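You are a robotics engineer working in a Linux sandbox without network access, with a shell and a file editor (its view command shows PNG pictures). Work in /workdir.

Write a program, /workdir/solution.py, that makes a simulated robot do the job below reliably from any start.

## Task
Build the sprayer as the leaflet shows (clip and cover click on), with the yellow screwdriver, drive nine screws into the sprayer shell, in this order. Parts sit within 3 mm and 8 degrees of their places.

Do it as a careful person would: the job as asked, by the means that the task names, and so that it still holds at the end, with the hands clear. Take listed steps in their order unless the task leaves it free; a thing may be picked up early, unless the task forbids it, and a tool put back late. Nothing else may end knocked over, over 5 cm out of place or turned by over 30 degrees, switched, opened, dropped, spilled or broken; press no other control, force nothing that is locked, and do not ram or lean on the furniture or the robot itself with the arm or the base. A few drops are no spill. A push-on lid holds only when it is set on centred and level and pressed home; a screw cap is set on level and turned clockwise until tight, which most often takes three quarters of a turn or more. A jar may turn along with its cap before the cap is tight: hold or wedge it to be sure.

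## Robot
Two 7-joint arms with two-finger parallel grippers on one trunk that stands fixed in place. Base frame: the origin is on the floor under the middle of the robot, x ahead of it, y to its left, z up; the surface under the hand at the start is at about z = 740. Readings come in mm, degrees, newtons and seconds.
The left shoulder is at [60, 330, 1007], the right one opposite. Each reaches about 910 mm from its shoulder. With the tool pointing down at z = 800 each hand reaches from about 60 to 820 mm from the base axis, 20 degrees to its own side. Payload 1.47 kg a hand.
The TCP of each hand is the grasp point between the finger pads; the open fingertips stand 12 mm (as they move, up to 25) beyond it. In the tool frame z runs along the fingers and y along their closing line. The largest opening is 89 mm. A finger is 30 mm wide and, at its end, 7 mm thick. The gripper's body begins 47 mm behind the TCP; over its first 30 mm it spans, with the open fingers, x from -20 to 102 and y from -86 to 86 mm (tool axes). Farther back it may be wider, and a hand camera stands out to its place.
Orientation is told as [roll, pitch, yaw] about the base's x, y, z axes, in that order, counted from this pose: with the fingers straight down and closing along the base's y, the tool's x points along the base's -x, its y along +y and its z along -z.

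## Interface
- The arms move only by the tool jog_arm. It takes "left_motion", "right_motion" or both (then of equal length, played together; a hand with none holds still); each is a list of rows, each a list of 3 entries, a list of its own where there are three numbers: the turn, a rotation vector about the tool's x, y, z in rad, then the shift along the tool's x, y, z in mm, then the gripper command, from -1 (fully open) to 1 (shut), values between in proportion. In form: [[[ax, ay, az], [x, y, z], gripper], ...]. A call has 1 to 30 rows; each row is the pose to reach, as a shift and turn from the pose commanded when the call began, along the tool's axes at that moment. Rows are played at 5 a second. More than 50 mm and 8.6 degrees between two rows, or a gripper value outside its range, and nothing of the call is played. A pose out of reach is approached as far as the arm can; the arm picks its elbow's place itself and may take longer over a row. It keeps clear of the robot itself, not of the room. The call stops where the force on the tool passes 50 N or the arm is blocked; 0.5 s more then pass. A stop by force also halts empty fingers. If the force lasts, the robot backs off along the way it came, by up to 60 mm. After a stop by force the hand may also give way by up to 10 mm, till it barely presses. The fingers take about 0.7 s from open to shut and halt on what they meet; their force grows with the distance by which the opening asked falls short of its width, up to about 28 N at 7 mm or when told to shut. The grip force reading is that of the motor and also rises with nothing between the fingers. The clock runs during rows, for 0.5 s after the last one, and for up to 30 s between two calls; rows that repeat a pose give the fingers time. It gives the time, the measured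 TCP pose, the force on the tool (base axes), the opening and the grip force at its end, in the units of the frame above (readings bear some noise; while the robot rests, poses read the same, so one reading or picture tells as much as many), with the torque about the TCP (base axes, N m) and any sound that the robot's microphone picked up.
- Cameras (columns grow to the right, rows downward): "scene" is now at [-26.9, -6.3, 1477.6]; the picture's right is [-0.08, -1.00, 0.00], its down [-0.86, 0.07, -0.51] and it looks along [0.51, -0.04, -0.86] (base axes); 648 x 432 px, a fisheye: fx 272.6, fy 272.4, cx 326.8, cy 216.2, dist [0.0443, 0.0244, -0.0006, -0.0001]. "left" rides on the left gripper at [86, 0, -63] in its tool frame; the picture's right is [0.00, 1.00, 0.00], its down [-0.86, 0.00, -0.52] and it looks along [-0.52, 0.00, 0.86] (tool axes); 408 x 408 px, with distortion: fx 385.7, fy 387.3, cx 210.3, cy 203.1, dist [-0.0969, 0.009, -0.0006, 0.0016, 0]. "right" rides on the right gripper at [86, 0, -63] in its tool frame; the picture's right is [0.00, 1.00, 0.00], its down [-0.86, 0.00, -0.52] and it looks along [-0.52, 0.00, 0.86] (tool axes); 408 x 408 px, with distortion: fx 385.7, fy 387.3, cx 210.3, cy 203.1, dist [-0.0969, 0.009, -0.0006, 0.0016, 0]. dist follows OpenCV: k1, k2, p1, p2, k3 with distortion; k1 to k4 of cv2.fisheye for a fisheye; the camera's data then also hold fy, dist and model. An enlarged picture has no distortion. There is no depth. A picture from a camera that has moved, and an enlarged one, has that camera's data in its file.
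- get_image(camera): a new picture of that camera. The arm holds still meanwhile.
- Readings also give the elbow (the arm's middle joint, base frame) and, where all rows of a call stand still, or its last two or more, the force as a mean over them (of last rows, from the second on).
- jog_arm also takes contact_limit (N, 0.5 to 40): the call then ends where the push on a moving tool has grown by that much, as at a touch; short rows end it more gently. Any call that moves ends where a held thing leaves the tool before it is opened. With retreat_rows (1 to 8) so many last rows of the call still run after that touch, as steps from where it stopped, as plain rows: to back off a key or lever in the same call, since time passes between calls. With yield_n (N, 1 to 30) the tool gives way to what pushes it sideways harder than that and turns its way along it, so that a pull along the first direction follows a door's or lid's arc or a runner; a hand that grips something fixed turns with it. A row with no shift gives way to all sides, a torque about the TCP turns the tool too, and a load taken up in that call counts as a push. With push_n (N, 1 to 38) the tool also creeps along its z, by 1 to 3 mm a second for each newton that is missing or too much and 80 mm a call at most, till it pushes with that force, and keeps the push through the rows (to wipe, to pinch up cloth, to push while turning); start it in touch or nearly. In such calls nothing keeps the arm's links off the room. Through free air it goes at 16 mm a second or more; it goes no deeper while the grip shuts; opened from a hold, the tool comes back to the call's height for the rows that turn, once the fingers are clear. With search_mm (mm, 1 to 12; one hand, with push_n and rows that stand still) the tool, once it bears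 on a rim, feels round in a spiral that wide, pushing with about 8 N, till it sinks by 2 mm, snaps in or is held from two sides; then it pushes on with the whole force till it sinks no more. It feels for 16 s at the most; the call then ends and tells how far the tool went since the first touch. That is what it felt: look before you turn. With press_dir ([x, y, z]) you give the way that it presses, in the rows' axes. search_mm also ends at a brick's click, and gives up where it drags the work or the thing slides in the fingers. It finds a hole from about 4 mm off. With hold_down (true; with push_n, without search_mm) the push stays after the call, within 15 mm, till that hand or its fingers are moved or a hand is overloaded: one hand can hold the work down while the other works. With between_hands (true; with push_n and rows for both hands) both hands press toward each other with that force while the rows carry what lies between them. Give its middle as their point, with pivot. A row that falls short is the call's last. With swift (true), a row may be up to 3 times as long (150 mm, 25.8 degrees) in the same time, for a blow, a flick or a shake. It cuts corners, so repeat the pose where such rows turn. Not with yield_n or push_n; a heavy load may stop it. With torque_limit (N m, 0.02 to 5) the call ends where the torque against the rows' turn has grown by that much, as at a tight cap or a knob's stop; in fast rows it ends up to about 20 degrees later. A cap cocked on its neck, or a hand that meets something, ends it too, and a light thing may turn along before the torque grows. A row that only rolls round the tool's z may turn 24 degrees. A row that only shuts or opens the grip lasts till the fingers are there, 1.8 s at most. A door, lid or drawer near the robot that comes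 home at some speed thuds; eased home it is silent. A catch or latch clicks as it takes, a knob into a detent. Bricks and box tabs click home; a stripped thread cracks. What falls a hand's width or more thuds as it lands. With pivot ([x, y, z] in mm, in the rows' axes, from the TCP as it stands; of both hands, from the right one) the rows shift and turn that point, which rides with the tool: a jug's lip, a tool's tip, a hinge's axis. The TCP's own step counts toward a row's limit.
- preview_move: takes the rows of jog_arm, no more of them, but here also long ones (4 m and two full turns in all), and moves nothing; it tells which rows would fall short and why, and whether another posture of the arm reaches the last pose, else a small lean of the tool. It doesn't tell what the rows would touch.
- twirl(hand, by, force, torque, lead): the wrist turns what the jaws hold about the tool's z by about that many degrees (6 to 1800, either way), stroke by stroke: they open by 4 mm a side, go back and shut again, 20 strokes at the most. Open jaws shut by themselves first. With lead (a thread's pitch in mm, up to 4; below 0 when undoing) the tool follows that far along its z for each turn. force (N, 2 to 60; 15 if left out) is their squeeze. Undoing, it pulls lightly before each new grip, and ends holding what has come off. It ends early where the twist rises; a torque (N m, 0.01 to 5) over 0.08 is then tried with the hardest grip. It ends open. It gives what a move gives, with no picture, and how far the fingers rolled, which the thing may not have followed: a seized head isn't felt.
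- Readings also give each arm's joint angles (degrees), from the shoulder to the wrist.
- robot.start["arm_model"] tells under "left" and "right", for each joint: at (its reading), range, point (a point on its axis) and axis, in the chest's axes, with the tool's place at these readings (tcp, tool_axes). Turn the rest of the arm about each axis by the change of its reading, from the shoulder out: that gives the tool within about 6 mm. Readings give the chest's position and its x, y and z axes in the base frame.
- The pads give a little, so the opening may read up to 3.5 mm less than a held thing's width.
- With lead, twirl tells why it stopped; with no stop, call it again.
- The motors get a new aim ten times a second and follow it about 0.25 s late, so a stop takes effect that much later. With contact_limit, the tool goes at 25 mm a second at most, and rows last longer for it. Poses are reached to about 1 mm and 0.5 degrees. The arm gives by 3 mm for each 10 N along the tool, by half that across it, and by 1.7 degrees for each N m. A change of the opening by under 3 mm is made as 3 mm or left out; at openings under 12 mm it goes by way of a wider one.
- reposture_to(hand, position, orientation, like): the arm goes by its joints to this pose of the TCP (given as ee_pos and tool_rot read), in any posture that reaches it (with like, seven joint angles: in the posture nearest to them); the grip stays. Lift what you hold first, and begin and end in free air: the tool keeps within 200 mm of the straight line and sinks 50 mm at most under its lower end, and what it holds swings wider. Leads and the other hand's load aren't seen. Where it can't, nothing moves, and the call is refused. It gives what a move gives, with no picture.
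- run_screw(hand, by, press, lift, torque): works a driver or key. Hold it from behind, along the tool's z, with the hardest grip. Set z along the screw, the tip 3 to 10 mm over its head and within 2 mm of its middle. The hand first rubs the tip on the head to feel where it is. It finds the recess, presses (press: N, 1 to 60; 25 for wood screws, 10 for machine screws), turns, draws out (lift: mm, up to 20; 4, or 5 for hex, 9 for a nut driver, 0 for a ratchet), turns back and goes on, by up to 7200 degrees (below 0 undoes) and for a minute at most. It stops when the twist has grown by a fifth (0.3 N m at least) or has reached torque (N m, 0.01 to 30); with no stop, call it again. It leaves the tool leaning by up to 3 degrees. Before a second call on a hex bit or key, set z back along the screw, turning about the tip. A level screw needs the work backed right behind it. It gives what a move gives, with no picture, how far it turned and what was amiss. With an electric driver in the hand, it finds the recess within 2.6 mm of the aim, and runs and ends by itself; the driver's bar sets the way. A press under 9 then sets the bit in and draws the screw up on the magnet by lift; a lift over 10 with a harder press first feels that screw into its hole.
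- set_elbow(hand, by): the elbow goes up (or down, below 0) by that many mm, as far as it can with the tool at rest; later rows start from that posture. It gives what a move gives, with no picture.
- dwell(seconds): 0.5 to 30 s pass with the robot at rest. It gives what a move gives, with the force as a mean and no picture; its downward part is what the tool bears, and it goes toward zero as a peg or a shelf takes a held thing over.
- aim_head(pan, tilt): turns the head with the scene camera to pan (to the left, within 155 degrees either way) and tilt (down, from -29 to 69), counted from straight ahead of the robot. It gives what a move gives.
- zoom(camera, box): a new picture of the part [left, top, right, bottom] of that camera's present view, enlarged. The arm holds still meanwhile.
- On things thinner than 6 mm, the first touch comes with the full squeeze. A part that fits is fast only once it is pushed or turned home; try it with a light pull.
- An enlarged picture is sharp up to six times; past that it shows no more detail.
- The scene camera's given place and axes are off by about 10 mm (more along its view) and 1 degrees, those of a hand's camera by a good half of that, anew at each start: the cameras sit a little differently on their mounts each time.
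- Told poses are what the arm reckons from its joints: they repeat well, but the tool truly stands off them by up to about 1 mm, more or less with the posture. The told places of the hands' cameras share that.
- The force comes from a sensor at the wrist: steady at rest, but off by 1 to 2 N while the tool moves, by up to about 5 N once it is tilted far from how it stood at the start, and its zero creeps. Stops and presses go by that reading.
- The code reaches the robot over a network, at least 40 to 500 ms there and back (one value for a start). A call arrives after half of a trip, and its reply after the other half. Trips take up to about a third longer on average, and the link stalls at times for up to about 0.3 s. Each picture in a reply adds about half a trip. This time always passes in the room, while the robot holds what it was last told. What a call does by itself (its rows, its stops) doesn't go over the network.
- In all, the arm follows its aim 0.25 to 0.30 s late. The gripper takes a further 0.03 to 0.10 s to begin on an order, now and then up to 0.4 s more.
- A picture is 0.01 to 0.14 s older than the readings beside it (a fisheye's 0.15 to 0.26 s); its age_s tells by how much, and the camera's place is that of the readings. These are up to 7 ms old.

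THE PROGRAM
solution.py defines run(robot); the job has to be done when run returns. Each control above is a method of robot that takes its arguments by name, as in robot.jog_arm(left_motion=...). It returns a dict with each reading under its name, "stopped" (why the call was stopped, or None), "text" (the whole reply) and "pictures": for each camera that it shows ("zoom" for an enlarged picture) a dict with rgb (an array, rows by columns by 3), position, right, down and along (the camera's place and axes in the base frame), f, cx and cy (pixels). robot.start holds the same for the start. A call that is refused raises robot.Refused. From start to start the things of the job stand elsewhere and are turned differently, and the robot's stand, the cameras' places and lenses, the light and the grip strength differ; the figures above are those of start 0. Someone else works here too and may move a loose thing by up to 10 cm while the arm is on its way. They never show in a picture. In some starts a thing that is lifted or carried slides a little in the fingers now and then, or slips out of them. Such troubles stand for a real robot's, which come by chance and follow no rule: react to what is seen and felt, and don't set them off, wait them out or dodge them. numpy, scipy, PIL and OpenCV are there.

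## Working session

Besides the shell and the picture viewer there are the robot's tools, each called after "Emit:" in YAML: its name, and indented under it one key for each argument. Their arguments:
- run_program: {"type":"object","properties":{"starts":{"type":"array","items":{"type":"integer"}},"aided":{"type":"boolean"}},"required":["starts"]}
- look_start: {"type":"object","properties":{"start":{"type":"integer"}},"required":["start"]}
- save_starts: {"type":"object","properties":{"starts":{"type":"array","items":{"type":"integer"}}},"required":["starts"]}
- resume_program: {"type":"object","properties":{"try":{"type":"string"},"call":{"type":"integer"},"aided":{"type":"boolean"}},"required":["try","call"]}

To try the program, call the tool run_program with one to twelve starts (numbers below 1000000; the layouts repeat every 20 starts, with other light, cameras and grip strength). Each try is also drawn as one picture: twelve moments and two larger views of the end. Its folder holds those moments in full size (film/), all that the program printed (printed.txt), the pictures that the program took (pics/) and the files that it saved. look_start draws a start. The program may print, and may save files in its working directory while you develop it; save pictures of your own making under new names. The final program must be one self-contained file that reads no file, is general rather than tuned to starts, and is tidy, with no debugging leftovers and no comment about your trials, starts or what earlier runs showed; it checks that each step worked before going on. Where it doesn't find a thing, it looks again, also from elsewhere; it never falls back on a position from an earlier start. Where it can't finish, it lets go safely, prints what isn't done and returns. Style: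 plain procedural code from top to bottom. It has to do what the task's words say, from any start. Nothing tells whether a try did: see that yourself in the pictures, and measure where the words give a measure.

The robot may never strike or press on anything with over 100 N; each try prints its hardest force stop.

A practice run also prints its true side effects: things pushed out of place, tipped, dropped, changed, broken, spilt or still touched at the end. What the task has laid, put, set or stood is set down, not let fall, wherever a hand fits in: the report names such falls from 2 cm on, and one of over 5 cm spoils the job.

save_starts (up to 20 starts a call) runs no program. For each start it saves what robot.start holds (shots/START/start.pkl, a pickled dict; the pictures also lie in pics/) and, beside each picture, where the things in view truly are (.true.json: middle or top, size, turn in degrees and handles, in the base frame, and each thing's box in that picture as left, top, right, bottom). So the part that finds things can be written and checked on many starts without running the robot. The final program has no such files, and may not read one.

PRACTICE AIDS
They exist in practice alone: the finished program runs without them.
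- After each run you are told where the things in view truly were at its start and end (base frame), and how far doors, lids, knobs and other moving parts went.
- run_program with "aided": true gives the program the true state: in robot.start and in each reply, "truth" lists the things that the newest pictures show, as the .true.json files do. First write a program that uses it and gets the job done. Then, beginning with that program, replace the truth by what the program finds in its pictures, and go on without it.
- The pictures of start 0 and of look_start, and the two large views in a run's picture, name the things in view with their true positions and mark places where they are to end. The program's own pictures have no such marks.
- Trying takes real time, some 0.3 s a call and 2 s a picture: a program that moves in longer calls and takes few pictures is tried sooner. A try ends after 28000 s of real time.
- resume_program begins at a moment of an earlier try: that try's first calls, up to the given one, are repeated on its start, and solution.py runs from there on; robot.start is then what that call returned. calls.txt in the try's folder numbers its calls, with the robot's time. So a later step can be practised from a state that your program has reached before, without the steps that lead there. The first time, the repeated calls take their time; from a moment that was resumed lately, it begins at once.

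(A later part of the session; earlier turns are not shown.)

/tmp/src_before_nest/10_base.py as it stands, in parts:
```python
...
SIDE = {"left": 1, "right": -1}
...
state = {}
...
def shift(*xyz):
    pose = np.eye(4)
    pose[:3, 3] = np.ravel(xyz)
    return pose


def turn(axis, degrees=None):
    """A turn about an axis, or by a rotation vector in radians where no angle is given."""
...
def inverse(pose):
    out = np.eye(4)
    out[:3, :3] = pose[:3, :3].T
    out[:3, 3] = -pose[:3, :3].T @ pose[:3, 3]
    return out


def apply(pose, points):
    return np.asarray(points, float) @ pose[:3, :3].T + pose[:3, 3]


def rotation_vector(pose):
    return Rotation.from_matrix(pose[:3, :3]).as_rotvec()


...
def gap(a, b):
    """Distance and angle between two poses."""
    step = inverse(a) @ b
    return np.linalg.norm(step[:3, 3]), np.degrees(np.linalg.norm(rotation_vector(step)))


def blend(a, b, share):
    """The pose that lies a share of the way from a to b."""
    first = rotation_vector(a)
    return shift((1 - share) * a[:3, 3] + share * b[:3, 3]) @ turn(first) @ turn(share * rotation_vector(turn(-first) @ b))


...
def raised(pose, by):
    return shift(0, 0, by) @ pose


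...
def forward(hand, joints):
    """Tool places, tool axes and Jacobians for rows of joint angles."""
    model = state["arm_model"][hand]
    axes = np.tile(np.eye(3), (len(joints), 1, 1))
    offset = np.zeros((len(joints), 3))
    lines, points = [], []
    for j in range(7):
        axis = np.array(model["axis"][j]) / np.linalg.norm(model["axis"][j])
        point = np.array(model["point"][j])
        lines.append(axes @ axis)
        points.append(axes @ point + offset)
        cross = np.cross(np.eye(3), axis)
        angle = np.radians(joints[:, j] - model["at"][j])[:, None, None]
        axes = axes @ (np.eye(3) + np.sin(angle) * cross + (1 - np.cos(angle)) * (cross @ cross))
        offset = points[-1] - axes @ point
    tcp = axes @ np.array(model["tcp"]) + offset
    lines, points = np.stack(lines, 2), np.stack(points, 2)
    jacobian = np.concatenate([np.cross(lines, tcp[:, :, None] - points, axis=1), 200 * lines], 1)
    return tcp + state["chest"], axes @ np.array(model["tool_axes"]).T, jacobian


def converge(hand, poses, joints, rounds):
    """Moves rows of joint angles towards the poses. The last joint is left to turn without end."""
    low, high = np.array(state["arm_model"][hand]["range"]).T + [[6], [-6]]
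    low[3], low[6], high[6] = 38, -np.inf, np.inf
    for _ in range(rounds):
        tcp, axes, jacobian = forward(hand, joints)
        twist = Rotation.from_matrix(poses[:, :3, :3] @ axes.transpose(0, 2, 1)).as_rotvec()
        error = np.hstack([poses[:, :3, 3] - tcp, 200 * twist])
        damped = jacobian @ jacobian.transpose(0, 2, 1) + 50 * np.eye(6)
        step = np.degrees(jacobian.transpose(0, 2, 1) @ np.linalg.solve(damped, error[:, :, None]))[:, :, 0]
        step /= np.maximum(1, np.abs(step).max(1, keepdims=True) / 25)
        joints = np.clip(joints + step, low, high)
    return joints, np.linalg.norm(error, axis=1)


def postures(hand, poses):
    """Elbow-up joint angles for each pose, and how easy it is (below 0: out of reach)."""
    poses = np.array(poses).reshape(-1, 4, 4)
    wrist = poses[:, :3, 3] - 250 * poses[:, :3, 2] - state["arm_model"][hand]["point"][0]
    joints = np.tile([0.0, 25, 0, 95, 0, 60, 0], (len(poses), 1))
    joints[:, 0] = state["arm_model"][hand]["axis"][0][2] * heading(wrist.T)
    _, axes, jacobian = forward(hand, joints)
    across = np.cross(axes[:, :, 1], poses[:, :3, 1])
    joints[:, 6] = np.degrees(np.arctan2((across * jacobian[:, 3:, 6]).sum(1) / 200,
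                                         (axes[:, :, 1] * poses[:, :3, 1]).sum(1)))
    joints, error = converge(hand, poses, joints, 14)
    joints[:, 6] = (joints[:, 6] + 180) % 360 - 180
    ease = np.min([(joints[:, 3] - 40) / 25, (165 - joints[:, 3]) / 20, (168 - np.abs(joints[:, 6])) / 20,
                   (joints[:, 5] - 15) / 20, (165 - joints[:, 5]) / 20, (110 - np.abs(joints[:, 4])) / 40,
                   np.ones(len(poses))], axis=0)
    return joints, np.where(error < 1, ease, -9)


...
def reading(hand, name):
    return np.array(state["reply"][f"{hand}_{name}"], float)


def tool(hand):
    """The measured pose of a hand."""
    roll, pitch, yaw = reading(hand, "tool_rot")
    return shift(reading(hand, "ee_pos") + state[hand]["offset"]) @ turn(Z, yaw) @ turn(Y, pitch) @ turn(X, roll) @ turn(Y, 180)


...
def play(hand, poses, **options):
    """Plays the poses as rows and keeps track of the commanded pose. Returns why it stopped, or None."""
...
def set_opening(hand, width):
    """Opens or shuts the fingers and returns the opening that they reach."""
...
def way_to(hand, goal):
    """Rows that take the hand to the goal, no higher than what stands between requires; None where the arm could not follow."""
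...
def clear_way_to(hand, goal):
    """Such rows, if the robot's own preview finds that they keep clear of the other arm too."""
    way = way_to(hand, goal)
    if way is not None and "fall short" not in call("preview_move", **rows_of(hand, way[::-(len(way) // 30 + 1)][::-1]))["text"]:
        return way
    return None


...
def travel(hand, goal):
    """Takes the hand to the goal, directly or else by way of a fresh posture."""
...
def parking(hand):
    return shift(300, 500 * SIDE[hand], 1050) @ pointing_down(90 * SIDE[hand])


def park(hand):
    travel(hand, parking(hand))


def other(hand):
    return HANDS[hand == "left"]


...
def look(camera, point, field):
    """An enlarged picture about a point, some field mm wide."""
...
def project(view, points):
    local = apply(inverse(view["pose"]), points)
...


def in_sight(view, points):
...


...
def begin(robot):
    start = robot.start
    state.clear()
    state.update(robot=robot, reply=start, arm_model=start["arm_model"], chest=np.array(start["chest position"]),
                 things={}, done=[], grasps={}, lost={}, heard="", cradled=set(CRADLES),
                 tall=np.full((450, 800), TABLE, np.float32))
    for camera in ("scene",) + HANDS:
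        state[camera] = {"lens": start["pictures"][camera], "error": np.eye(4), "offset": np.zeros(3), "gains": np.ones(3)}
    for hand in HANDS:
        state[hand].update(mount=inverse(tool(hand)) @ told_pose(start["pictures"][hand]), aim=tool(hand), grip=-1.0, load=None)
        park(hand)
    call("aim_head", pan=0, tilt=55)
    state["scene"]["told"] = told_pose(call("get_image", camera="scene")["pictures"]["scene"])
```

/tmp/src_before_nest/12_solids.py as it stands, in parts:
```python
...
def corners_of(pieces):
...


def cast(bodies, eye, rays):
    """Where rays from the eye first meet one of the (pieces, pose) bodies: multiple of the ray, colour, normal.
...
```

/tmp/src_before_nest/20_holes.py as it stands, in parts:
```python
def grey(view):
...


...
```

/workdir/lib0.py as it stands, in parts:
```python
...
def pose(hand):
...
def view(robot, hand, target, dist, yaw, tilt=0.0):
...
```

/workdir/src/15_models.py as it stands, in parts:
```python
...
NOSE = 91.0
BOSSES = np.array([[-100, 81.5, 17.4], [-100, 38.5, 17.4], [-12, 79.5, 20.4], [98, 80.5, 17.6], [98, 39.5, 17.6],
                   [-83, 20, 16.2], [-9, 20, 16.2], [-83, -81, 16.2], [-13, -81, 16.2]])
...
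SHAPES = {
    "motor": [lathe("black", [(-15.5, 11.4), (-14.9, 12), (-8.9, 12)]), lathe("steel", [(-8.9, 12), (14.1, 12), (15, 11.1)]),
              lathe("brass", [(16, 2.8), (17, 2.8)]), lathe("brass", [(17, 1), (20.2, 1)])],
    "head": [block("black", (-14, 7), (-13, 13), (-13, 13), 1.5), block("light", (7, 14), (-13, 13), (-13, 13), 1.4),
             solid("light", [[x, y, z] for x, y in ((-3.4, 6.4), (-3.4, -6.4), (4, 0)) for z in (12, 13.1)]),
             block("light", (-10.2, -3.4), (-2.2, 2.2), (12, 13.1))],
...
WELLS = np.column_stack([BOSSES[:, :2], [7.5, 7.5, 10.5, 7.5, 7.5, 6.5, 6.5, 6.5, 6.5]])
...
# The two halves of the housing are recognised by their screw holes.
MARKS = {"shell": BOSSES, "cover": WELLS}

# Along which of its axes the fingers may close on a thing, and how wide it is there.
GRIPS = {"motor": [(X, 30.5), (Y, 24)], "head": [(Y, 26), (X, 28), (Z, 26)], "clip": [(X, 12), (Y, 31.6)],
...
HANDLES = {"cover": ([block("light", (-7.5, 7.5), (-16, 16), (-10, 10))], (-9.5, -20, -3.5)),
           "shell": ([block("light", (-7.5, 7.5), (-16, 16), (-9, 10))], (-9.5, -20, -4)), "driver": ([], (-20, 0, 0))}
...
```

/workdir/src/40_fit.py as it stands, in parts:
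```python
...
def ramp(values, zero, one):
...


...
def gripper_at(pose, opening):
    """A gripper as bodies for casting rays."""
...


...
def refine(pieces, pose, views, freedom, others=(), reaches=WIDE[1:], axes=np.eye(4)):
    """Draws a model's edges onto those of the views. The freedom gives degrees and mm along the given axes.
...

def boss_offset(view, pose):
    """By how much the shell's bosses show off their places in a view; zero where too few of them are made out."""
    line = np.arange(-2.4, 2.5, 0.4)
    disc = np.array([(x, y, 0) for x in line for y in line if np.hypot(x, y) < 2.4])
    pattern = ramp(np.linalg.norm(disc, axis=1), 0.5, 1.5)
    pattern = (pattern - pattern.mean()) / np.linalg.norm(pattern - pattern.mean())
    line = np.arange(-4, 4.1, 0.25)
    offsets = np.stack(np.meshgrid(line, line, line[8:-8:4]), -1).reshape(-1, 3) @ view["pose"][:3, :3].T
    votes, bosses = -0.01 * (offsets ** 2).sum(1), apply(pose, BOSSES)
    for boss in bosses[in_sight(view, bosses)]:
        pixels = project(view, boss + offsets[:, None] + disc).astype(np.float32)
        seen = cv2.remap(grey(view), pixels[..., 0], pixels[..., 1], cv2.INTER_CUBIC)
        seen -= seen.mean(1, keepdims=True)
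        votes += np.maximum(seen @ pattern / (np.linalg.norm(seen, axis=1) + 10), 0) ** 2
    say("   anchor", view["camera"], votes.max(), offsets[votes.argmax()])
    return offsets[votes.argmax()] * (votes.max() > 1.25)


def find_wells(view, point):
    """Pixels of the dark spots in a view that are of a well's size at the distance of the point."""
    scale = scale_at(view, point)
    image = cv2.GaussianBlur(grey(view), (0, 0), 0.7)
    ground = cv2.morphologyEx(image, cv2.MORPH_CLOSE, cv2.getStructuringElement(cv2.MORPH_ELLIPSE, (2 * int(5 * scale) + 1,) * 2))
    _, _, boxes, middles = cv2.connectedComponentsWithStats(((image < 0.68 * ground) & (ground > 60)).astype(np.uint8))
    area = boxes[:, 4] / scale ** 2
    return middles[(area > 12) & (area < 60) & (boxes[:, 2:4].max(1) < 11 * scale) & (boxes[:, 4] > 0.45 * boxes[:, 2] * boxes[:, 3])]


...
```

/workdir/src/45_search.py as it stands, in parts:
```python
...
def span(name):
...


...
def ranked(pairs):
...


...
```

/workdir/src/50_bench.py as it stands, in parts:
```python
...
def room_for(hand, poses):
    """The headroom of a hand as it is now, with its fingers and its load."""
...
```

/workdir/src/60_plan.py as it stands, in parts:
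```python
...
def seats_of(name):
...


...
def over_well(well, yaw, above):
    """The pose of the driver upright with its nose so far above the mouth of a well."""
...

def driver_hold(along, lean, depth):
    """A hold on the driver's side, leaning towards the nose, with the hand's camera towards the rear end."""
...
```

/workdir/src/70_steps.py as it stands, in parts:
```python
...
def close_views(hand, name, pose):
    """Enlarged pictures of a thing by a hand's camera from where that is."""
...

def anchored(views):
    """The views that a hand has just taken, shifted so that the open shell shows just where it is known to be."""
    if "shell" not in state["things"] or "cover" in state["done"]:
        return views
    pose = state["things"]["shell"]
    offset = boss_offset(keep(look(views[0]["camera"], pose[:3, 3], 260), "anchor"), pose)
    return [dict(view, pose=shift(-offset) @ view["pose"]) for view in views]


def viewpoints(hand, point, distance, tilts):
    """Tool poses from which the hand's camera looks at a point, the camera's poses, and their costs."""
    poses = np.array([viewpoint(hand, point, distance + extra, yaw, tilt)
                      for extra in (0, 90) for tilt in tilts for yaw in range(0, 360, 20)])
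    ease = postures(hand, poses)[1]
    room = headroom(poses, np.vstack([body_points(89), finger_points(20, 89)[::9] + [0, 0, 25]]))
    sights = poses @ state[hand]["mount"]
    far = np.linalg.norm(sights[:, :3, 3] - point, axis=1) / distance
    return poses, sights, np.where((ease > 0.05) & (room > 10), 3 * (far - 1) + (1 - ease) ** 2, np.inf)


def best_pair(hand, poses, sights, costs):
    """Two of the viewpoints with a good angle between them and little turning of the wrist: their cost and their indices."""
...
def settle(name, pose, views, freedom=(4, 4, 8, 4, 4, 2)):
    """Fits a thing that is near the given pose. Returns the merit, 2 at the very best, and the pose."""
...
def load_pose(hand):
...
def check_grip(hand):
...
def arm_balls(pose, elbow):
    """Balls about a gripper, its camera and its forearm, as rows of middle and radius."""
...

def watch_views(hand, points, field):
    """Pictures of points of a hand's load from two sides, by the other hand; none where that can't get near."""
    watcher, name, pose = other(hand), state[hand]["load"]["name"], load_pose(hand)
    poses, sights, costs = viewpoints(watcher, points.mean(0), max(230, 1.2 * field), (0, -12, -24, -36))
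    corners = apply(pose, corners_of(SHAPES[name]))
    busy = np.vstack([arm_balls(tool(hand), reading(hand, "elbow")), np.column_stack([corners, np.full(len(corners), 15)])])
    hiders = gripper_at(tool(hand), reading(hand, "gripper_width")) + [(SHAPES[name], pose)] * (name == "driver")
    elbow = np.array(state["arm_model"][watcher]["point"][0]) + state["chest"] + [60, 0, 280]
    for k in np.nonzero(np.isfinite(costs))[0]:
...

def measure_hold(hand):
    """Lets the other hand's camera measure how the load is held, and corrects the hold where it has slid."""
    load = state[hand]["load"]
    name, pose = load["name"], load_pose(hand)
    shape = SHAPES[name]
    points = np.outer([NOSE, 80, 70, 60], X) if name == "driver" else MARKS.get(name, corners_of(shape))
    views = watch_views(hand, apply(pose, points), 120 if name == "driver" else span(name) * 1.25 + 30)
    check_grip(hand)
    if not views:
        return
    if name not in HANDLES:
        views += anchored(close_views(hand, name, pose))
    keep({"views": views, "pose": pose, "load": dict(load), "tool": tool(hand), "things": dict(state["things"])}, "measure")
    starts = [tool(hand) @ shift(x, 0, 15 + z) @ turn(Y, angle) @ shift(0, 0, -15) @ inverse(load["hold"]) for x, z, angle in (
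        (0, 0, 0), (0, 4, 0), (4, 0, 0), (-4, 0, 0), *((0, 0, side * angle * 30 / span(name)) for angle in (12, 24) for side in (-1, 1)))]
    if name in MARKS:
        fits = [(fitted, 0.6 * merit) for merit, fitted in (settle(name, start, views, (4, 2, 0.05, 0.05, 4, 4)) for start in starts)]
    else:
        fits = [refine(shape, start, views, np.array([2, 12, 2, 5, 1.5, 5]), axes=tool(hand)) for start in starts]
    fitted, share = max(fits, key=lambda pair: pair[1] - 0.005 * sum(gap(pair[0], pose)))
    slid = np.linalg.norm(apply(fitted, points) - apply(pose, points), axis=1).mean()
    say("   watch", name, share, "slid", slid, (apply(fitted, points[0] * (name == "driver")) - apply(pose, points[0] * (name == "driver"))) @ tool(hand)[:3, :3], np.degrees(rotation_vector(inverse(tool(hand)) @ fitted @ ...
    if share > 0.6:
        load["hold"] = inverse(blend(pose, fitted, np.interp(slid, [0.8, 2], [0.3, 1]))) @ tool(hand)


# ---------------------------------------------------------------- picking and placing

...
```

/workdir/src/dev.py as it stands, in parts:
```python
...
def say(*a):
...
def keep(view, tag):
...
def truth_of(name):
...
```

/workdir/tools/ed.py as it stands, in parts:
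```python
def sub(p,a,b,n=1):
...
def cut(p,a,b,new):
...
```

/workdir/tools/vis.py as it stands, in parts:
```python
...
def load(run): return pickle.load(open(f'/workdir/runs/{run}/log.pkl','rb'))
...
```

View /tmp/m.png

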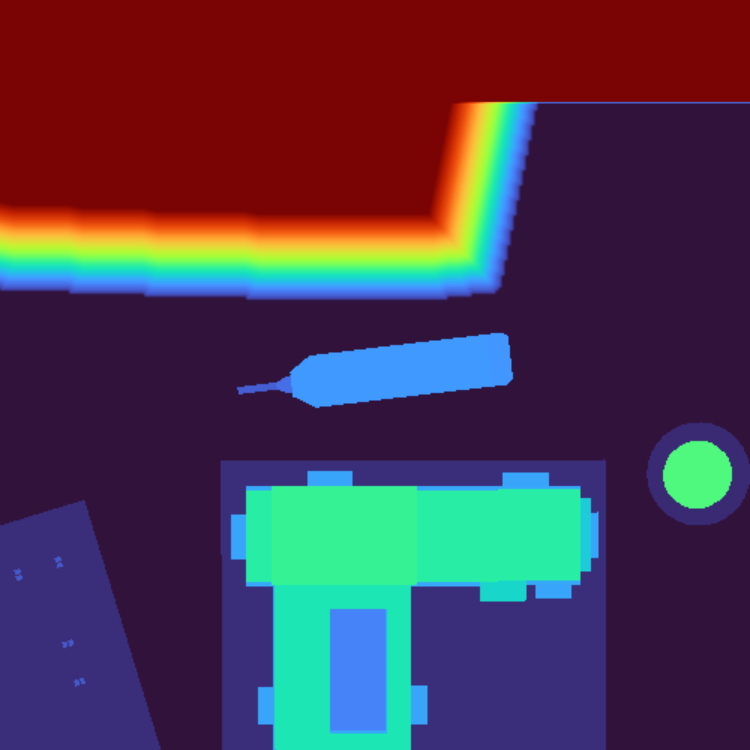

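```bash
cd /workdir && cat > /tmp/d2.py <<'E'
exec(open('/workdir/tools/lib.py').read())
def setup(run,cp): state.update(pickle.load(open(f'/workdir/runs/{run}/cp_{cp}.pkl','rb')), grasps={})
def elbow_of(hand,j):
    m=state['arm_model'][hand]; T=np.eye(4)
    for k in range(3): T=T@shift(m['point'][k])@turn(m['axis'][k],j[k]-m['at'][k])@shift(-np.array(m['point'][k]))
    return apply(T,m['point'][3])+state['chest']
def diag(hand,name,pose,T,points,field,opening=34):
    watcher=other(hand)
    el=elbow_of(hand,postures(hand,T)[0][0])
    poses, sights, costs = viewpoints(watcher, points.mean(0), max(230, 1.2 * field), (0, -12, -24, -36))
    corners = apply(pose, corners_of(SHAPES[name]))
    busy = np.vstack([arm_balls(T, el), np.column_stack([corners, np.full(len(corners), 15)])])
    hiders = gripper_at(T, opening) + [(SHAPES[name], pose)] * (name == "driver")
    elbow = np.array(state["arm_model"][watcher]["point"][0]) + state["chest"] + [60, 0, 280]
    ease=postures(watcher,poses)[1]
    for k in range(len(poses)):
        balls = np.vstack([arm_balls(blend(poses[k], parking(watcher), share), elbow) for share in (0, 0.15, 0.3, 0.5)])
        apart = (np.linalg.norm(balls[:, None, :3] - busy[:, :3], axis=2) - balls[:, 3:] - busy[:, 3]).min()
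        hidden = np.mean(cast(hiders, sights[k, :3, 3], points - sights[k, :3, 3])[0] < 0.985)
        if apart>20 and hidden<0.8 or np.isfinite(costs[k]): print(k//72, (0,-12,-24,-36)[k%72//18], k%18*20, 'cost %.2f ease %.2f apart %.0f hidden %.2f'%(costs[k],ease[k],apart,hidden), sights[k,:3,3])
if __name__=='__main__':
    setup('036_start15','screws')
    hold=driver_hold(-20,15,13); pose=over_well(6,110,15)
    diag('right','driver',pose,pose@hold,apply(pose,np.outer([NOSE, 80, 70, 60], X)),120)
E
python /tmp/d2.py
```

```text
0 0 0 cost -0.00 ease 1.00 apart -98 hidden 1.00 [ 354.39 -141.28 1025.22]
0 0 20 cost -0.00 ease 1.00 apart -92 hidden 1.00 [ 361.59 -181.99 1025.22]
0 0 40 cost -0.00 ease 1.00 apart -85 hidden 1.00 [ 382.27 -217.78 1025.22]
0 0 60 cost -0.00 ease 1.00 apart -89 hidden 1.00 [ 413.95 -244.33 1025.22]
0 0 80 cost 0.00 ease 0.98 apart -99 hidden 1.00 [ 452.8  -258.45 1025.22]
0 0 100 cost 0.03 ease 0.84 apart -102 hidden 1.00 [ 494.13 -258.44 1025.22]
0 0 120 cost 0.06 ease 0.76 apart -95 hidden 1.00 [ 532.97 -244.28 1025.22]
0 0 140 cost 0.06 ease 0.75 apart -85 hidden 1.00 [ 564.62 -217.7  1025.22]
0 0 160 cost 0.03 ease 0.83 apart -79 hidden 1.00 [ 585.28 -181.89 1025.22]
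0 0 180 cost 0.00 ease 0.96 apart -73 hidden 1.00 [ 592.44 -141.18 1025.22]
0 0 200 cost -0.00 ease 1.00 apart -67 hidden 1.00 [ 585.24 -100.47 1025.22]
0 0 220 cost -0.00 ease 1.00 apart -70 hidden 1.00 [ 564.56  -64.68 1025.22]
0 0 240 cost -0.00 ease 1.00 apart -76 hidden 1.00 [ 532.88  -38.13 1025.22]
0 0 260 cost -0.00 ease 1.00 apart -85 hidden 1.00 [ 494.03  -24.01 1025.22]
0 0 280 cost -0.00 ease 1.00 apart -92 hidden 1.00 [ 452.69  -24.02 1025.22]
0 0 340 cost 0.01 ease 0.91 apart -102 hidden 1.00 [ 361.55 -100.57 1025.22]
0 -12 0 cost 0.00 ease 1.00 apart -87 hidden 0.25 [ 316.07 -141.28  996.17]
0 -12 20 cost 0.00 ease 1.00 apart -80 hidden 0.25 [ 325.58 -195.09  996.17]
0 -12 40 cost 0.00 ease 1.00 apart -86 hidden 0.25 [ 352.92 -242.41  996.17]
0 -12 60 cost 0.22 ease 0.53 apart -94 hidden 0.25 [ 394.79 -277.52  996.17]
0 -12 200 cost 0.35 ease 0.41 apart -54 hidden 0.25 [621.25 -87.37 996.17]
0 -12 220 cost 0.00 ease 1.00 apart -55 hidden 0.25 [593.91 -40.05 996.17]
0 -12 240 cost 0.00 ease 1.00 apart -69 hidden 0.25 [552.04  -4.94 996.17]
0 -12 260 cost 0.00 ease 1.00 apart -89 hidden 1.00 [500.68  13.73 996.17]
0 -12 280 cost 0.00 ease 1.00 apart -107 hidden 0.25 [446.04  13.71 996.17]
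0 -12 300 cost 0.70 ease 0.16 apart -107 hidden 0.25 [394.7   -5.   996.17]
0 -12 340 cost 0.00 ease 1.00 apart -91 hidden 0.25 [325.54 -87.47 996.17]
0 -24 0 cost 0.00 ease 1.00 apart -97 hidden 0.25 [ 284.63 -141.28  959.8 ]
0 -24 20 cost 0.00 ease 1.00 apart -81 hidden 0.25 [ 296.03 -205.85  959.8 ]
0 -24 40 cost 0.00 ease 1.00 apart -88 hidden 0.25 [ 328.83 -262.62  959.8 ]
0 -24 220 cost 0.00 ease 1.00 apart -38 hidden 0.25 [617.99 -19.84 959.8 ]
0 -24 240 cost 0.00 ease 1.00 apart -58 hidden 0.25 [567.76  22.29 959.8 ]
0 -24 260 cost 0.00 ease 1.00 apart -82 hidden 0.25 [506.14  44.69 959.8 ]
0 -24 280 cost 0.00 ease 1.00 apart -104 hidden 0.25 [440.58  44.67 959.8 ]
0 -24 300 cost 0.17 ease 0.59 apart -108 hidden 0.25 [378.98  22.23 959.8 ]
0 -24 320 cost 0.44 ease 0.34 apart -92 hidden 0.25 [328.76 -19.92 959.8 ]
0 -24 340 cost 0.00 ease 1.00 apart -95 hidden 0.25 [296.   -76.71 959.8 ]
0 -36 0 cost 0.00 ease 1.00 apart -106 hidden 0.25 [ 261.44 -141.28  917.67]
0 -36 20 cost 0.00 ease 1.00 apart -110 hidden 0.25 [ 274.24 -213.78  917.67]
0 -36 40 cost 0.01 ease 0.92 apart -85 hidden 0.25 [ 311.07 -277.52  917.67]
0 -36 220 cost 0.10 ease 0.69 apart -22 hidden 0.25 [635.76  -4.94 917.67]
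0 -36 240 cost 0.00 ease 1.00 apart -41 hidden 0.25 [579.35  42.37 917.67]
0 -36 260 cost 0.00 ease 1.00 apart -68 hidden 0.25 [510.17  67.53 917.67]
0 -36 280 cost 0.13 ease 0.64 apart -116 hidden 0.25 [436.55  67.51 917.67]
0 -36 340 cost 0.23 ease 0.52 apart -103 hidden 0.25 [274.21 -68.78 917.67]
1 0 0 cost 1.17 ease 1.00 apart -75 hidden 0.25 [ 307.82 -141.3  1102.23]
1 0 20 cost 1.17 ease 1.00 apart -68 hidden 0.25 [ 317.83 -197.94 1102.23]
1 0 40 cost 1.28 ease 0.68 apart -64 hidden 0.25 [ 346.6  -247.73 1102.23]
1 0 220 cost 1.33 ease 0.60 apart -20 hidden 0.25 [ 600.22  -34.73 1102.23]
1 0 240 cost 1.17 ease 1.00 apart -23 hidden 0.25 [ 556.15    2.22 1102.23]
1 0 260 cost 1.17 ease 1.00 apart -45 hidden 1.00 [ 502.1    21.86 1102.23]
1 0 280 cost 1.17 ease 1.00 apart -65 hidden 1.00 [ 444.58   21.84 1102.23]
1 0 340 cost 1.17 ease 1.00 apart -72 hidden 0.25 [ 317.78  -84.66 1102.23]
1 -12 0 cost 1.17 ease 1.00 apart -109 hidden 0.25 [ 254.5  -141.3  1061.82]
1 -12 20 cost 1.17 ease 1.00 apart -87 hidden 0.25 [ 267.73 -216.17 1061.82]
1 -12 40 cost 1.38 ease 0.54 apart -68 hidden 0.25 [ 305.77 -282.   1061.82]
1 -12 220 cost 1.60 ease 0.35 apart -6 hidden 0.25 [ 641.06   -0.46 1061.82]
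1 -12 240 cost 1.17 ease 1.00 apart -21 hidden 0.25 [ 582.8    48.39 1061.82]
1 -12 260 cost 1.17 ease 1.00 apart -47 hidden 1.00 [ 511.35   74.37 1061.82]
1 -12 280 cost 1.17 ease 1.00 apart -73 hidden 1.00 [ 435.33   74.34 1061.82]
1 -12 300 cost 1.74 ease 0.25 apart -87 hidden 1.00 [ 363.89   48.31 1061.82]
1 -12 320 cost 2.06 ease 0.06 apart -83 hidden 1.00 [ 305.67   -0.57 1061.82]
1 -12 340 cost 1.17 ease 1.00 apart -103 hidden 0.25 [ 267.68  -66.43 1061.82]
1 -24 0 cost 1.17 ease 1.00 apart -112 hidden 0.25 [ 210.76 -141.3  1011.21]
1 -24 20 cost 1.17 ease 1.00 apart -103 hidden 0.25 [ 226.62 -231.13 1011.21]
1 -24 40 cost 1.78 ease 0.22 apart -79 hidden 0.25 [ 272.26 -310.12 1011.21]
1 -24 240 cost 1.17 ease 1.00 apart -11 hidden 0.25 [ 604.68   86.27 1011.21]
1 -24 260 cost 1.17 ease 1.00 apart -42 hidden 0.25 [ 518.95  117.45 1011.21]
1 -24 280 cost 1.17 ease 1.00 apart -75 hidden 1.00 [ 427.73  117.42 1011.21]
1 -24 300 cost 1.26 ease 0.71 apart -98 hidden 1.00 [ 342.02   86.2  1011.21]
1 -24 320 cost 1.50 ease 0.43 apart -128 hidden 0.25 [ 272.16   27.54 1011.21]
1 -24 340 cost 1.17 ease 1.00 apart -104 hidden 0.25 [ 226.57  -51.47 1011.21]
1 -36 0 cost 1.17 ease 1.00 apart -79 hidden 0.25 [ 178.49 -141.3   952.6 ]
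1 -36 20 cost 1.17 ease 1.00 apart -107 hidden 0.25 [ 196.31 -242.17  952.6 ]
1 -36 220 cost inf ease -9.00 apart 22 hidden 0.25 [699.29  48.4  952.6 ]
1 -36 240 cost 1.17 ease 1.00 apart 5 hidden 0.25 [620.81 114.21 952.6 ]
1 -36 260 cost 1.17 ease 1.00 apart -27 hidden 0.25 [524.55 149.22 952.6 ]
1 -36 280 cost 1.17 ease 1.00 apart -103 hidden 0.25 [422.13 149.19 952.6 ]
1 -36 340 cost 1.17 ease 1.00 apart -74 hidden 0.25 [196.25 -40.43 952.6 ]
```

```bash
cd /workdir && cat tools/ed.py && cp -r src /tmp/src_036 && cat > /tmp/p1.py <<'E'
exec(open('/workdir/tools/ed.py').read())
B,F,BE,P,S='src/10_base.py','src/40_fit.py','src/50_bench.py','src/60_plan.py','src/70_steps.py'
sub(B,'"""Tool places, tool axes and Jacobians for rows of joint angles."""','"""Tool places, tool axes, Jacobians and elbow places for rows of joint angles."""')
sub(B,'''    return tcp + state["chest"], axes @ np.array(model["tool_axes"]).T, jacobian
''','''    return tcp + state["chest"], axes @ np.array(model["tool_axes"]).T, jacobian, points[:, :, 3] + state["chest"]
''')
sub(B,'        tcp, axes, jacobian = forward(hand, joints)','        tcp, axes, jacobian, _ = forward(hand, joints)')
sub(B,'    _, axes, jacobian = forward(hand, joints)','    _, axes, jacobian, _ = forward(hand, joints)')
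sub(B,'things={}, done=[], grasps={}, lost={}, heard=""','things={}, done=[], grasps={}, lost={}, blocked=[], heard=""')
cut(S,'def watch_views(','def measure_hold(','''def watch_points(name):
    """The points of a thing that show best how it is held, and how wide a picture of them should be."""
    if name == "driver":
        return np.outer([NOSE, 80, 70, 60], X), 150
    return MARKS.get(name, corners_of(SHAPES[name])), span(name) * 1.25 + 30


def watch_places(hand, held, elbow):
    """The other hand's viewpoints on the load of a hand that is at the pose held, with costs for what is in the way."""
    watcher, name, pose = other(hand), state[hand]["load"]["name"], held @ inverse(state[hand]["load"]["hold"])
    points, field = apply(pose, watch_points(name)[0]), watch_points(name)[1]
    poses, sights, costs = viewpoints(watcher, points.mean(0), max(230, 1.2 * field), (0, -12, -24, -36))
    corners = apply(pose, corners_of(SHAPES[name]))
    busy = np.vstack([arm_balls(held, elbow), np.column_stack([corners, np.full(len(corners), 15)])])
    hiders = gripper_at(held, reading(hand, "gripper_width")) + [(SHAPES[name], pose)] * (name == "driver")
    own_elbow = np.array(state["arm_model"][watcher]["point"][0]) + state["chest"] + [60, 0, 280]
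    for k in np.nonzero(np.isfinite(costs))[0]:
        balls = np.vstack([arm_balls(blend(poses[k], parking(watcher), share), own_elbow) for share in (0, 0.15, 0.3, 0.5)])
        apart = (np.linalg.norm(balls[:, None, :3] - busy[:, :3], axis=2) - balls[:, 3:] - busy[:, 3]).min()
        hidden = np.mean(cast(hiders, sights[k, :3, 3], points - sights[k, :3, 3])[0] < 0.985) if apart > 20 else 1
        costs[k] += np.inf if hidden > 0.8 else ramp(apart, 70, 20) + 4 * hidden
    return poses, sights, costs


def show_poses(hand):
    """Poses near the hand's present one, the best first, at which the other hand's camera gets at its load."""
    middle = load_pose(hand)[:3, 3]
    steps = [(x, y * SIDE[hand], yaw) for x in (-60, 0, 90) for y in (0, 130) for yaw in range(-90, 91, 30)]
    poses = np.array([shift(middle + [x, y, 25]) @ turn(Z, yaw) @ shift(-middle) @ state[hand]["aim"] for x, y, yaw in steps])
    joints, ease = postures(hand, poses)
    elbows, options = forward(hand, joints)[3], []
    for k in np.nonzero((ease > 0.2) & (room_for(hand, poses) > 10))[0]:
        cost = best_pair(other(hand), *watch_places(hand, poses[k], elbows[k]))[0] + np.abs(steps[k]).sum() / 150 - ease[k]
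        options += [(-cost, poses[k])] if np.isfinite(cost) else []
    say("   show", np.array([-c for c, _ in ranked(options)[:4]]))
    return (pose for _, pose in ranked(options) if way_to(hand, pose) is not None)


def watch_views(hand):
    """Pictures of a hand's load from two sides, by the other hand; none where that can't get near."""
    watcher, name, pose = other(hand), state[hand]["load"]["name"], load_pose(hand)
    points, field = watch_points(name)
    poses, sights, costs = watch_places(hand, tool(hand), reading(hand, "elbow"))
    set_opening(watcher, 89)
    views = {}
    for _ in range(12):
        cost, pair = best_pair(watcher, poses, sights, costs)
        waiting = [k for k in pair if k not in views]
        if not np.isfinite(cost) or not waiting:
            break
        way = clear_way_to(watcher, poses[waiting[0]])
        if way is None or play(watcher, way):
            say("   watcher blocked", way is None)
            costs[waiting[0]] = np.inf
        else:
            views[waiting[0]] = anchored(close_views(watcher, name, pose) if name in MARKS else [keep(look(watcher, apply(pose, points.mean(0)), field), "watch " + name)])
        park(watcher)
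    say("   watch cost", cost, len(views))
    return sum(views.values(), [])


''')
E
python /tmp/p1.py && cat > /tmp/d3.py <<'E'
exec(open('/tmp/d2.py').read().split("if __name__")[0])
import time
def fake(hand,name,hold,T,w):
    j=postures(hand,T)[0][0]; rep=state['reply']=dict(state['reply'])
    rep[hand+'_ee_pos']=T[:3,3]-state[hand]['offset']; rep[hand+'_tool_rot']=Rotation.from_matrix((T@turn(Y,180))[:3,:3]).as_euler('xyz',degrees=True)
    rep[hand+'_joint angles']=j; rep[hand+'_elbow']=forward(hand,j[None])[3][0]; rep[hand+'_gripper_width']=w
    state[hand].update(aim=T,load={'name':name,'hold':hold,'width':w}); state['things'].pop(name,None); state['blocked']=[]
if __name__=='__main__':
  for run,yaw,wells in (('036_start15',110,(6,0,3)),('036_start10',120,(6,4)),('036_start13',120,(0,))):
    for well in wells:
        setup(run,'screws'); hold=driver_hold(-20,15,13); fake('right','driver',hold,over_well(well,yaw,15)@hold,34)
        t=time.time(); print(run,well,best_pair('left',*watch_places('right',tool('right'),reading('right','elbow')))[0])
        p=next(show_poses('right'),None); print('  ',None if p is None else ((p@inverse(hold))[:3,3]-load_pose('right')[:3,3],gap(p,tool('right'))[1]),time.time()-t)
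E
python /tmp/d3.py; grep "plan clip" -A12 runs/036_start16/out.txt | cut -c1-200
```

```text
def sub(p,a,b,n=1):
    s=open(p).read(); assert a in s,(p,a); open(p,'w').write(s.replace(a,b) if n==0 else s.replace(a,b,n))
def cut(p,a,b,new):
    s=open(p).read(); i=s.index(a); j=s.index(b,i) if b else len(s); open(p,'w').write(s[:i]+new+s[j:])
036_start15 6 inf
   show [6.65, 7.91, 8.98, 9.35]
   (array([-60.,   0.,  25.]), np.float64(30.00000000000001)) 2.9273269176483154
036_start15 0 inf
   show [6.0, 6.82, 7.77, 9.29]
   (array([-60.,   0.,  25.]), np.float64(60.00000000000002)) 2.1244571208953857
036_start15 3 inf
   show [8.8, 10.01, 11.47]
   (array([-60.,   0.,  25.]), np.float64(30.00000000000001)) 1.984766960144043
036_start10 6 inf
   show [7.26, 8.96, 9.59, 9.77]
   (array([-60.,   0.,  25.]), np.float64(29.99999999999996)) 1.8737781047821045
036_start10 4 inf
   show []
   None 1.3338596820831299
036_start13 0 inf
   show [5.65, 6.61, 8.16, 8.19]
   (array([-60.,   0.,  25.]), np.float64(29.99999999999996)) 2.3878965377807617
 plan clip left True 5.27 31.6 0.0 hold [17.65, 0.0, 22.18] [-0.34, 0.0, -0.94] tool z [0.53, -0.67, -0.52] goal [563.52, -23.72, 784.15] [0.0, 0.0, 1.0]
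  hover 1.84 [0.29, 0.29, 0.0] 0.0
    home [-0.1, 0.12, -0.04] 0.23
   lower 5 False off [0.0, 0.88, 0.84] F [1.0, -0.2, 1.1]
  width 31.7 31.6 28.2 [0.9, 0.0, 0.9]
   glance clip moved 0.41 share 0.94 None [0.69, 0.09, -0.18] w 31.7
   glance clip moved 3.78 share 0.79 0.94 [0.96, -0.1, 2.39] w 31.7
   watcher blocked True
   watcher blocked True
   watch cost inf 0
    home [0.19, -0.01, -0.43] 0.13
   lower 7 True off [0.41, 0.21, 7.13] F [-0.1, -0.8, 0.6]
   placed clip 0 4.13 [0.4, 0.26, 4.17]
```

```bash
cd /workdir && cat > /tmp/d4.py <<'E'
exec(open('/tmp/d3.py').read().split("if __name__=='__main__':\n  for")[0])
def explore(hand):
    middle = load_pose(hand)[:3, 3]
    steps = [(x, y, yaw) for x in (380,460,540,620) for y in (-220,-110,0,110,220) for yaw in range(-120, 121, 30)]
    poses = np.array([shift(x,y,middle[2]+25) @ turn(Z, yaw) @ shift(-middle) @ state[hand]["aim"] for x, y, yaw in steps])
    joints, ease = postures(hand, poses); elbows=forward(hand, joints)[3]; o=[]
    for k in np.nonzero((ease > 0.2) & (room_for(hand, poses) > 10))[0]:
        wp=watch_places(hand, poses[k], elbows[k])
        c=best_pair(other(hand), *wp)[0]
        if np.isfinite(c): o.append((round(c,1),int(np.isfinite(wp[2]).sum()),steps[k],round(ease[k],1),way_to(hand,poses[k]) is not None))
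    print(len(o)); [print('  ',x) for x in sorted(o)[:12]]
setup('036_start10','screws'); hold=driver_hold(-20,15,13); fake('right','driver',hold,over_well(4,120,15)@hold,34); explore('right')
setup('036_start16','clip'); hold=shift(17.65,0,22.18)@turn(Y,200); 
for s in (0,180):
    T=raised(seats_of('clip')[0]@turn(Z,s)@hold,40)
    for h in (0,180):
        TT=T@turn(Z,h)
        if postures('left',TT)[1][0]>0: 
            print(s,h,TT[:3,2]); fake('left','clip',hold@turn(Z,h),TT,31.6); print(best_pair('right',*watch_places('left',tool('left'),reading('left','elbow')))[0]); 
            if s==0 and h==0: explore('left')
E
python /tmp/d4.py
```

```text
40
   (np.float64(4.6), 20, (380, 220, 60), np.float64(0.9), True)
   (np.float64(4.7), 19, (380, 110, 60), np.float64(0.6), True)
   (np.float64(4.8), 17, (380, 0, 60), np.float64(0.4), True)
   (np.float64(4.8), 17, (460, -220, 120), np.float64(0.4), False)
   (np.float64(4.8), 19, (380, -110, -120), np.float64(0.7), True)
   (np.float64(4.8), 19, (380, 0, -120), np.float64(0.6), False)
   (np.float64(4.9), 16, (460, 220, 60), np.float64(0.8), True)
   (np.float64(4.9), 16, (540, -220, 120), np.float64(0.4), False)
   (np.float64(4.9), 17, (460, 110, 60), np.float64(0.4), True)
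   (np.float64(5.0), 13, (620, -220, 120), np.float64(0.4), False)
   (np.float64(5.0), 15, (380, 110, 30), np.float64(1.0), True)
   (np.float64(5.2), 13, (380, 0, 30), np.float64(1.0), True)
0 0 [ 0.    0.34 -0.94]
8.502872803743266
117
   (np.float64(4.2), 17, (380, -220, -120), np.float64(0.9), True)
   (np.float64(4.2), 17, (380, -110, -120), np.float64(0.5), True)
   (np.float64(4.3), 14, (540, 0, 90), np.float64(0.8), True)
   (np.float64(4.3), 17, (460, -110, -120), np.float64(0.5), True)
   (np.float64(4.3), 19, (460, 0, 120), np.float64(1.0), True)
   (np.float64(4.3), 19, (460, 110, 120), np.float64(1.0), True)
   (np.float64(4.3), 19, (540, 0, 120), np.float64(1.0), True)
   (np.float64(4.4), 13, (460, 220, 120), np.float64(1.0), True)
   (np.float64(4.4), 16, (460, 0, -120), np.float64(0.2), True)
   (np.float64(4.4), 17, (380, 0, -120), np.float64(0.2), True)
   (np.float64(4.4), 18, (380, 110, 120), np.float64(1.0), True)
   (np.float64(4.5), 12, (540, 220, 120), np.float64(1.0), True)
0 180 [ 0.    0.34 -0.94]
8.502872803743266
180 0 [-0.   -0.34 -0.94]
4.113604222902323
180 180 [-0.   -0.34 -0.94]
4.111214421525961
```

```bash
cd /workdir && cat > /tmp/p2.py <<'E'
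exec(open('/workdir/tools/ed.py').read())
B,F,BE,P,S='src/10_base.py','src/40_fit.py','src/50_bench.py','src/60_plan.py','src/70_steps.py'
cut(F,'def boss_offset(','def find_wells(','''def marks_offset(name, view, pose):
    """By how much the screw holes of the shell or the cover show off their places in a view; zero where too few are made out."""
    radius = HOLE_RADII[name]
    line = np.linspace(-1, 1, 13) * (radius + 1.4)
    disc = np.array([(x, y, 0) for x in line for y in line if np.hypot(x, y) < radius + 1.39])
    pattern = ramp(np.linalg.norm(disc, axis=1), radius - 0.5, radius + 0.5)
    pattern = (pattern - pattern.mean()) / np.linalg.norm(pattern - pattern.mean())
    line = np.arange(-4, 4.1, 0.25)
    offsets = np.stack(np.meshgrid(line, line, line[8:-8:4]), -1).reshape(-1, 3) @ view["pose"][:3, :3].T
    votes, marks = -0.01 * (offsets ** 2).sum(1), apply(pose, MARKS[name])
    for mark in marks[in_sight(view, marks)]:
        pixels = project(view, mark + offsets[:, None] + disc).astype(np.float32)
        seen = cv2.remap(grey(view), pixels[..., 0], pixels[..., 1], cv2.INTER_CUBIC)
        seen -= seen.mean(1, keepdims=True)
        votes += np.maximum(seen @ pattern / (np.linalg.norm(seen, axis=1) + 10), 0) ** 2
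    say("   anchor", view["camera"], votes.max(), offsets[votes.argmax()])
    return offsets[votes.argmax()] * (votes.max() > 1.25)


''')
sub('src/15_models.py','MARKS = {"shell": BOSSES, "cover": WELLS}\n','MARKS = {"shell": BOSSES, "cover": WELLS}\nHOLE_RADII = {"shell": 1.0, "cover": 3.2}\n')
cut(S,'def anchored(','def viewpoints(','''def anchored(views):
    """The views that a hand has just taken, shifted so that the housing in the nest shows just where it is known to be."""
    name = "cover" if "cover" in state["done"] else "shell"
    if name not in state["things"]:
        return views
    pose = state["things"][name]
    offset = marks_offset(name, keep(look(views[0]["camera"], pose[:3, 3], 260), "anchor"), pose)
    return [dict(view, pose=shift(-offset) @ view["pose"]) for view in views]


''')
cut(S,'def show_poses(','def watch_views(','''def show_poses(hand):
    """Poses about the nest, the best first, at which the other hand's camera gets at a hand's load."""
    middle, nest = load_pose(hand)[:3, 3], state["things"]["nest"][:3, 3]
    poses = np.array([shift(nest[0] + x, nest[1] + y, middle[2] + 25) @ turn(Z, yaw) @ shift(-middle) @ state[hand]["aim"]
                      for x in (-50, 30, 110) for y in (-120, 0, 120) for yaw in range(-120, 121, 30)])
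    joints, ease = postures(hand, poses)
    elbows, options = forward(hand, joints)[3], []
    for k in np.nonzero((ease > 0.2) & (room_for(hand, poses) > 10))[0]:
        cost = best_pair(other(hand), *watch_places(hand, poses[k], elbows[k]))[0] + sum(gap(poses[k], state[hand]["aim"])) / 200 - ease[k]
        options += [(-cost, poses[k])] if np.isfinite(cost) else []
    say("   show", np.array([-c for c, _ in ranked(options)[:4]]))
    return [pose for _, pose in ranked(options)[:8] if way_to(hand, pose) is not None]


''')
cut(S,'def measure_hold(','# ---------------------------------------------------------------- picking','''def fit_load(hand, views):
    """The share of a load's outline that the views bear out, and its pose, which may have slid and turned between the pads."""
    name, hold = state[hand]["load"]["name"], state[hand]["load"]["hold"]
    angles = np.arange(-3, 4) if name in MARKS else np.arange(-(span(name) // 14), span(name) // 14 + 1)
    slides = [(0, 4, 0), (4, 0, 0), (-4, 0, 0)] + [(0, 0, angle * 360 / span(name)) for angle in angles]
    fits = []
    for x, z, angle in slides:
        start = tool(hand) @ shift(x, 0, 15 + z) @ turn(Y, angle) @ shift(0, 0, -15) @ inverse(hold)
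        if name in MARKS:
            merit, pose = settle(name, start, views, (4, 2, 0.05, 0.05, 4, 4))
            fits.append((0.6 * merit, pose))
        else:
            fits.append(refine(SHAPES[name], start, views, np.array([2, 12, 2, 5, 1.5, 5]), axes=tool(hand))[::-1])
    say("   fits", np.array([s for s, _ in fits]))
    return max(fits, key=lambda pair: pair[0] - 0.003 * sum(gap(pair[1], load_pose(hand))))


def measure_hold(hand):
    """Lets the other hand's camera measure how the load is held, and corrects the hold where it has slid."""
    load, aim = state[hand]["load"], state[hand]["aim"]
    name, views = load["name"], watch_views(hand)
    for pose in [] if views else show_poses(hand)[:3]:
        travel(hand, pose)
        views = watch_views(hand)
        if views:
            break
    check_grip(hand)
    pose, points = load_pose(hand), watch_points(name)[0]
    if name not in HANDLES:
        views += anchored(close_views(hand, name, pose))
    keep({"views": views, "pose": pose, "load": dict(load), "tool": tool(hand), "things": dict(state["things"])}, "measure")
    share, fitted = fit_load(hand, views)
    slid = np.linalg.norm(apply(fitted, points) - apply(pose, points), axis=1).mean()
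    say("   watch", name, share, "slid", slid, (apply(fitted, points[0] * (name == "driver")) - apply(pose, points[0] * (name == "driver"))) @ tool(hand)[:3, :3], np.degrees(rotation_vector(inverse(tool(hand)) @ fitted @ load["hold"])), truth_of(name), pose[:3, 3], fitted[:3, 3])
    if share > (0.45 if name == "driver" else 0.6):
        load["hold"] = inverse(blend(pose, fitted, np.interp(slid, [0.8, 2], [0.5, 1]))) @ tool(hand)
    travel(hand, aim)


''')
E
python /tmp/p2.py; cat > /tmp/d5.py <<'E'
exec(open('/tmp/d3.py').read().split("if __name__=='__main__':\n  for")[0])
for run in ('036_start15','036_start19','036_start17'):
    setup(run,'screws'); L=load(run); print(run)
    for m in L:
        if m['tag']=='measure' and m['load']['name']=='driver':
            hand=other(m['views'][0]['camera'])
            if abs(m['pose'][2,0])<0.8: continue
            fake(hand,'driver',m['load']['hold'],m['tool'],34)
            t=time.time()
            for v in m['views']: marks_offset('cover',v,m['things']['cover'])
            s,f=fit_load(hand,m['views']); print(s, apply(f,NOSE*X)-apply(m['pose'],NOSE*X), gap(f,m['pose'])[1], time.time()-t)
E
python /tmp/d5.py 2>&1 | cut -c1-220
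```

```text
036_start15
   anchor left 1.8 [-1.2, 0.28, -0.85]
   anchor left 1.81 [-0.55, 0.54, -0.46]
   fits [0.05, 0.04, 0.07, 0.02, 0.06, 0.06, 0.04, 0.05, 0.04, 0.04, 0.05, 0.05, 0.03, 0.07, 0.04, 0.06, 0.05, 0.06, 0.07, 0.09, 0.11, 0.13, 0.33, 0.34, 0.21, 0.13, 0.14, 0.13, 0.16, 0.1]
0.3418961844172608 [  9.43 -28.84   1.58] 13.467397809930477 2.422515630722046
036_start19
   anchor left 0.91 [-0.01, 0.75, 0.0]
   anchor left 1.2 [-0.36, -2.1, -0.06]
   fits [0.64, 0.63, 0.48, 0.12, 0.1, 0.13, 0.1, 0.14, 0.11, 0.12, 0.18, 0.23, 0.4, 0.48, 0.51, 0.63, 0.63, 0.64, 0.63, 0.45, 0.41, 0.31, 0.18, 0.14, 0.11, 0.15, 0.13, 0.09, 0.12, 0.13]
0.6401651143450624 [-2.06  2.66  1.81] 1.2986946683789187 2.431168794631958
   anchor left 0.92 [-0.0, 0.5, 0.0]
   anchor left 1.1 [-0.42, 0.53, 1.53]
   fits [0.62, 0.67, 0.67, 0.1, 0.11, 0.11, 0.11, 0.12, 0.14, 0.11, 0.19, 0.19, 0.39, 0.48, 0.58, 0.65, 0.66, 0.67, 0.56, 0.4, 0.4, 0.4, 0.26, 0.13, 0.1, 0.14, 0.11, 0.12, 0.14, 0.11]
0.673840559221096 [-1.13 -1.05  0.28] 1.1412108889128656 2.2675294876098633
   anchor left 1.88 [0.92, 0.76, -0.37]
   anchor left 0.92 [0.28, 0.47, 1.31]
   fits [0.57, 0.57, 0.61, 0.09, 0.15, 0.16, 0.12, 0.13, 0.12, 0.11, 0.09, 0.07, 0.18, 0.45, 0.51, 0.52, 0.57, 0.57, 0.62, 0.24, 0.15, 0.1, 0.04, 0.05, 0.09, 0.1, 0.18, 0.09, 0.13, 0.08]
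0.6247666279890547 [1.51 1.56 1.45] 1.5749864650062995 2.434540033340454
   anchor left 2.01 [1.84, 1.01, -0.77]
   anchor left 1.13 [-0.19, -0.33, 0.92]
   fits [0.55, 0.55, 0.64, 0.11, 0.15, 0.14, 0.11, 0.1, 0.12, 0.11, 0.08, 0.13, 0.21, 0.57, 0.59, 0.64, 0.55, 0.55, 0.55, 0.24, 0.16, 0.04, 0.05, 0.05, 0.06, 0.1, 0.18, 0.2, 0.14, 0.11]
0.6428919599381506 [ 0.22 -1.88  0.1 ] 1.6556556701125926 2.4144997596740723
   anchor left 2.33 [0.82, 0.51, -0.61]
   anchor left 1.81 [-0.5, -0.38, 1.39]
   fits [0.4, 0.49, 0.62, 0.09, 0.11, 0.12, 0.15, 0.15, 0.14, 0.16, 0.13, 0.12, 0.23, 0.54, 0.62, 0.62, 0.62, 0.48, 0.33, 0.24, 0.14, 0.15, 0.16, 0.1, 0.16, 0.14, 0.13, 0.09, 0.14, 0.13]
0.617681121430835 [ 0.12 -2.27  0.61] 2.000798850908231 2.2097036838531494
   anchor left 0.47 [-0.48, 0.75, -1.15]
   anchor left 0.62 [-0.75, 0.01, -1.03]
   fits [0.8, 0.8, 0.8, 0.04, 0.06, 0.06, 0.07, 0.04, 0.02, 0.02, 0.03, 0.03, 0.12, 0.16, 0.8, 0.8, 0.8, 0.81, 0.8, 0.14, 0.09, 0.08, 0.11, 0.1, 0.09, 0.08, 0.07, 0.07, 0.07, 0.06]
0.8051199386204322 [-3.02  1.56  0.15] 1.4524563016999976 2.192664861679077
   anchor left 0.73 [-0.68, 0.49, -1.62]
   anchor left 0.52 [-0.56, -0.29, 0.92]
   fits [0.72, 0.71, 0.71, 0.07, 0.08, 0.09, 0.1, 0.11, 0.15, 0.18, 0.19, 0.38, 0.37, 0.5, 0.69, 0.72, 0.72, 0.72, 0.56, 0.36, 0.29, 0.26, 0.19, 0.08, 0.1, 0.07, 0.07, 0.07, 0.05, 0.06]
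0.7176256601007716 [2.16 1.56 0.08] 1.272356131978784 2.3199691772460938
036_start17
   anchor left 1.79 [-0.39, -0.14, 1.75]
   anchor left 1.26 [-0.75, -1.4, 0.98]
   fits [0.77, 0.78, 0.52, 0.06, 0.05, 0.08, 0.07, 0.09, 0.1, 0.12, 0.15, 0.12, 0.12, 0.16, 0.68, 0.73, 0.78, 0.77, 0.76, 0.26, 0.07, 0.07, 0.05, 0.05, 0.03, 0.04, 0.04, 0.04, 0.04, 0.05]
0.7754784060849084 [ 0.54 -0.47  2.35] 0.6102771965547711 2.528359889984131
   anchor left 1.0 [-1.23, -0.46, 0.53]
   anchor left 1.62 [0.94, 1.11, 2.17]
   fits [0.75, 0.74, 0.75, 0.08, 0.06, 0.08, 0.08, 0.09, 0.11, 0.11, 0.12, 0.11, 0.09, 0.18, 0.5, 0.76, 0.75, 0.75, 0.68, 0.31, 0.09, 0.1, 0.08, 0.06, 0.05, 0.04, 0.05, 0.04, 0.05, 0.01]
0.7550279560395413 [ 0.15 -0.21  2.08] 0.34142950407830946 2.1674392223358154
   anchor left 3.05 [0.03, -0.78, 1.59]
   anchor left 1.95 [0.43, 1.1, 2.39]
   fits [0.38, 0.78, 0.79, 0.04, 0.05, 0.07, 0.07, 0.08, 0.1, 0.11, 0.15, 0.12, 0.12, 0.35, 0.47, 0.8, 0.8, 0.77, 0.64, 0.28, 0.08, 0.11, 0.14, 0.14, 0.1, 0.09, 0.08, 0.1, 0.08, 0.08]
0.79801262316962 [-1.6  -0.37  0.79] 1.1538223424948966 2.546053886413574
```

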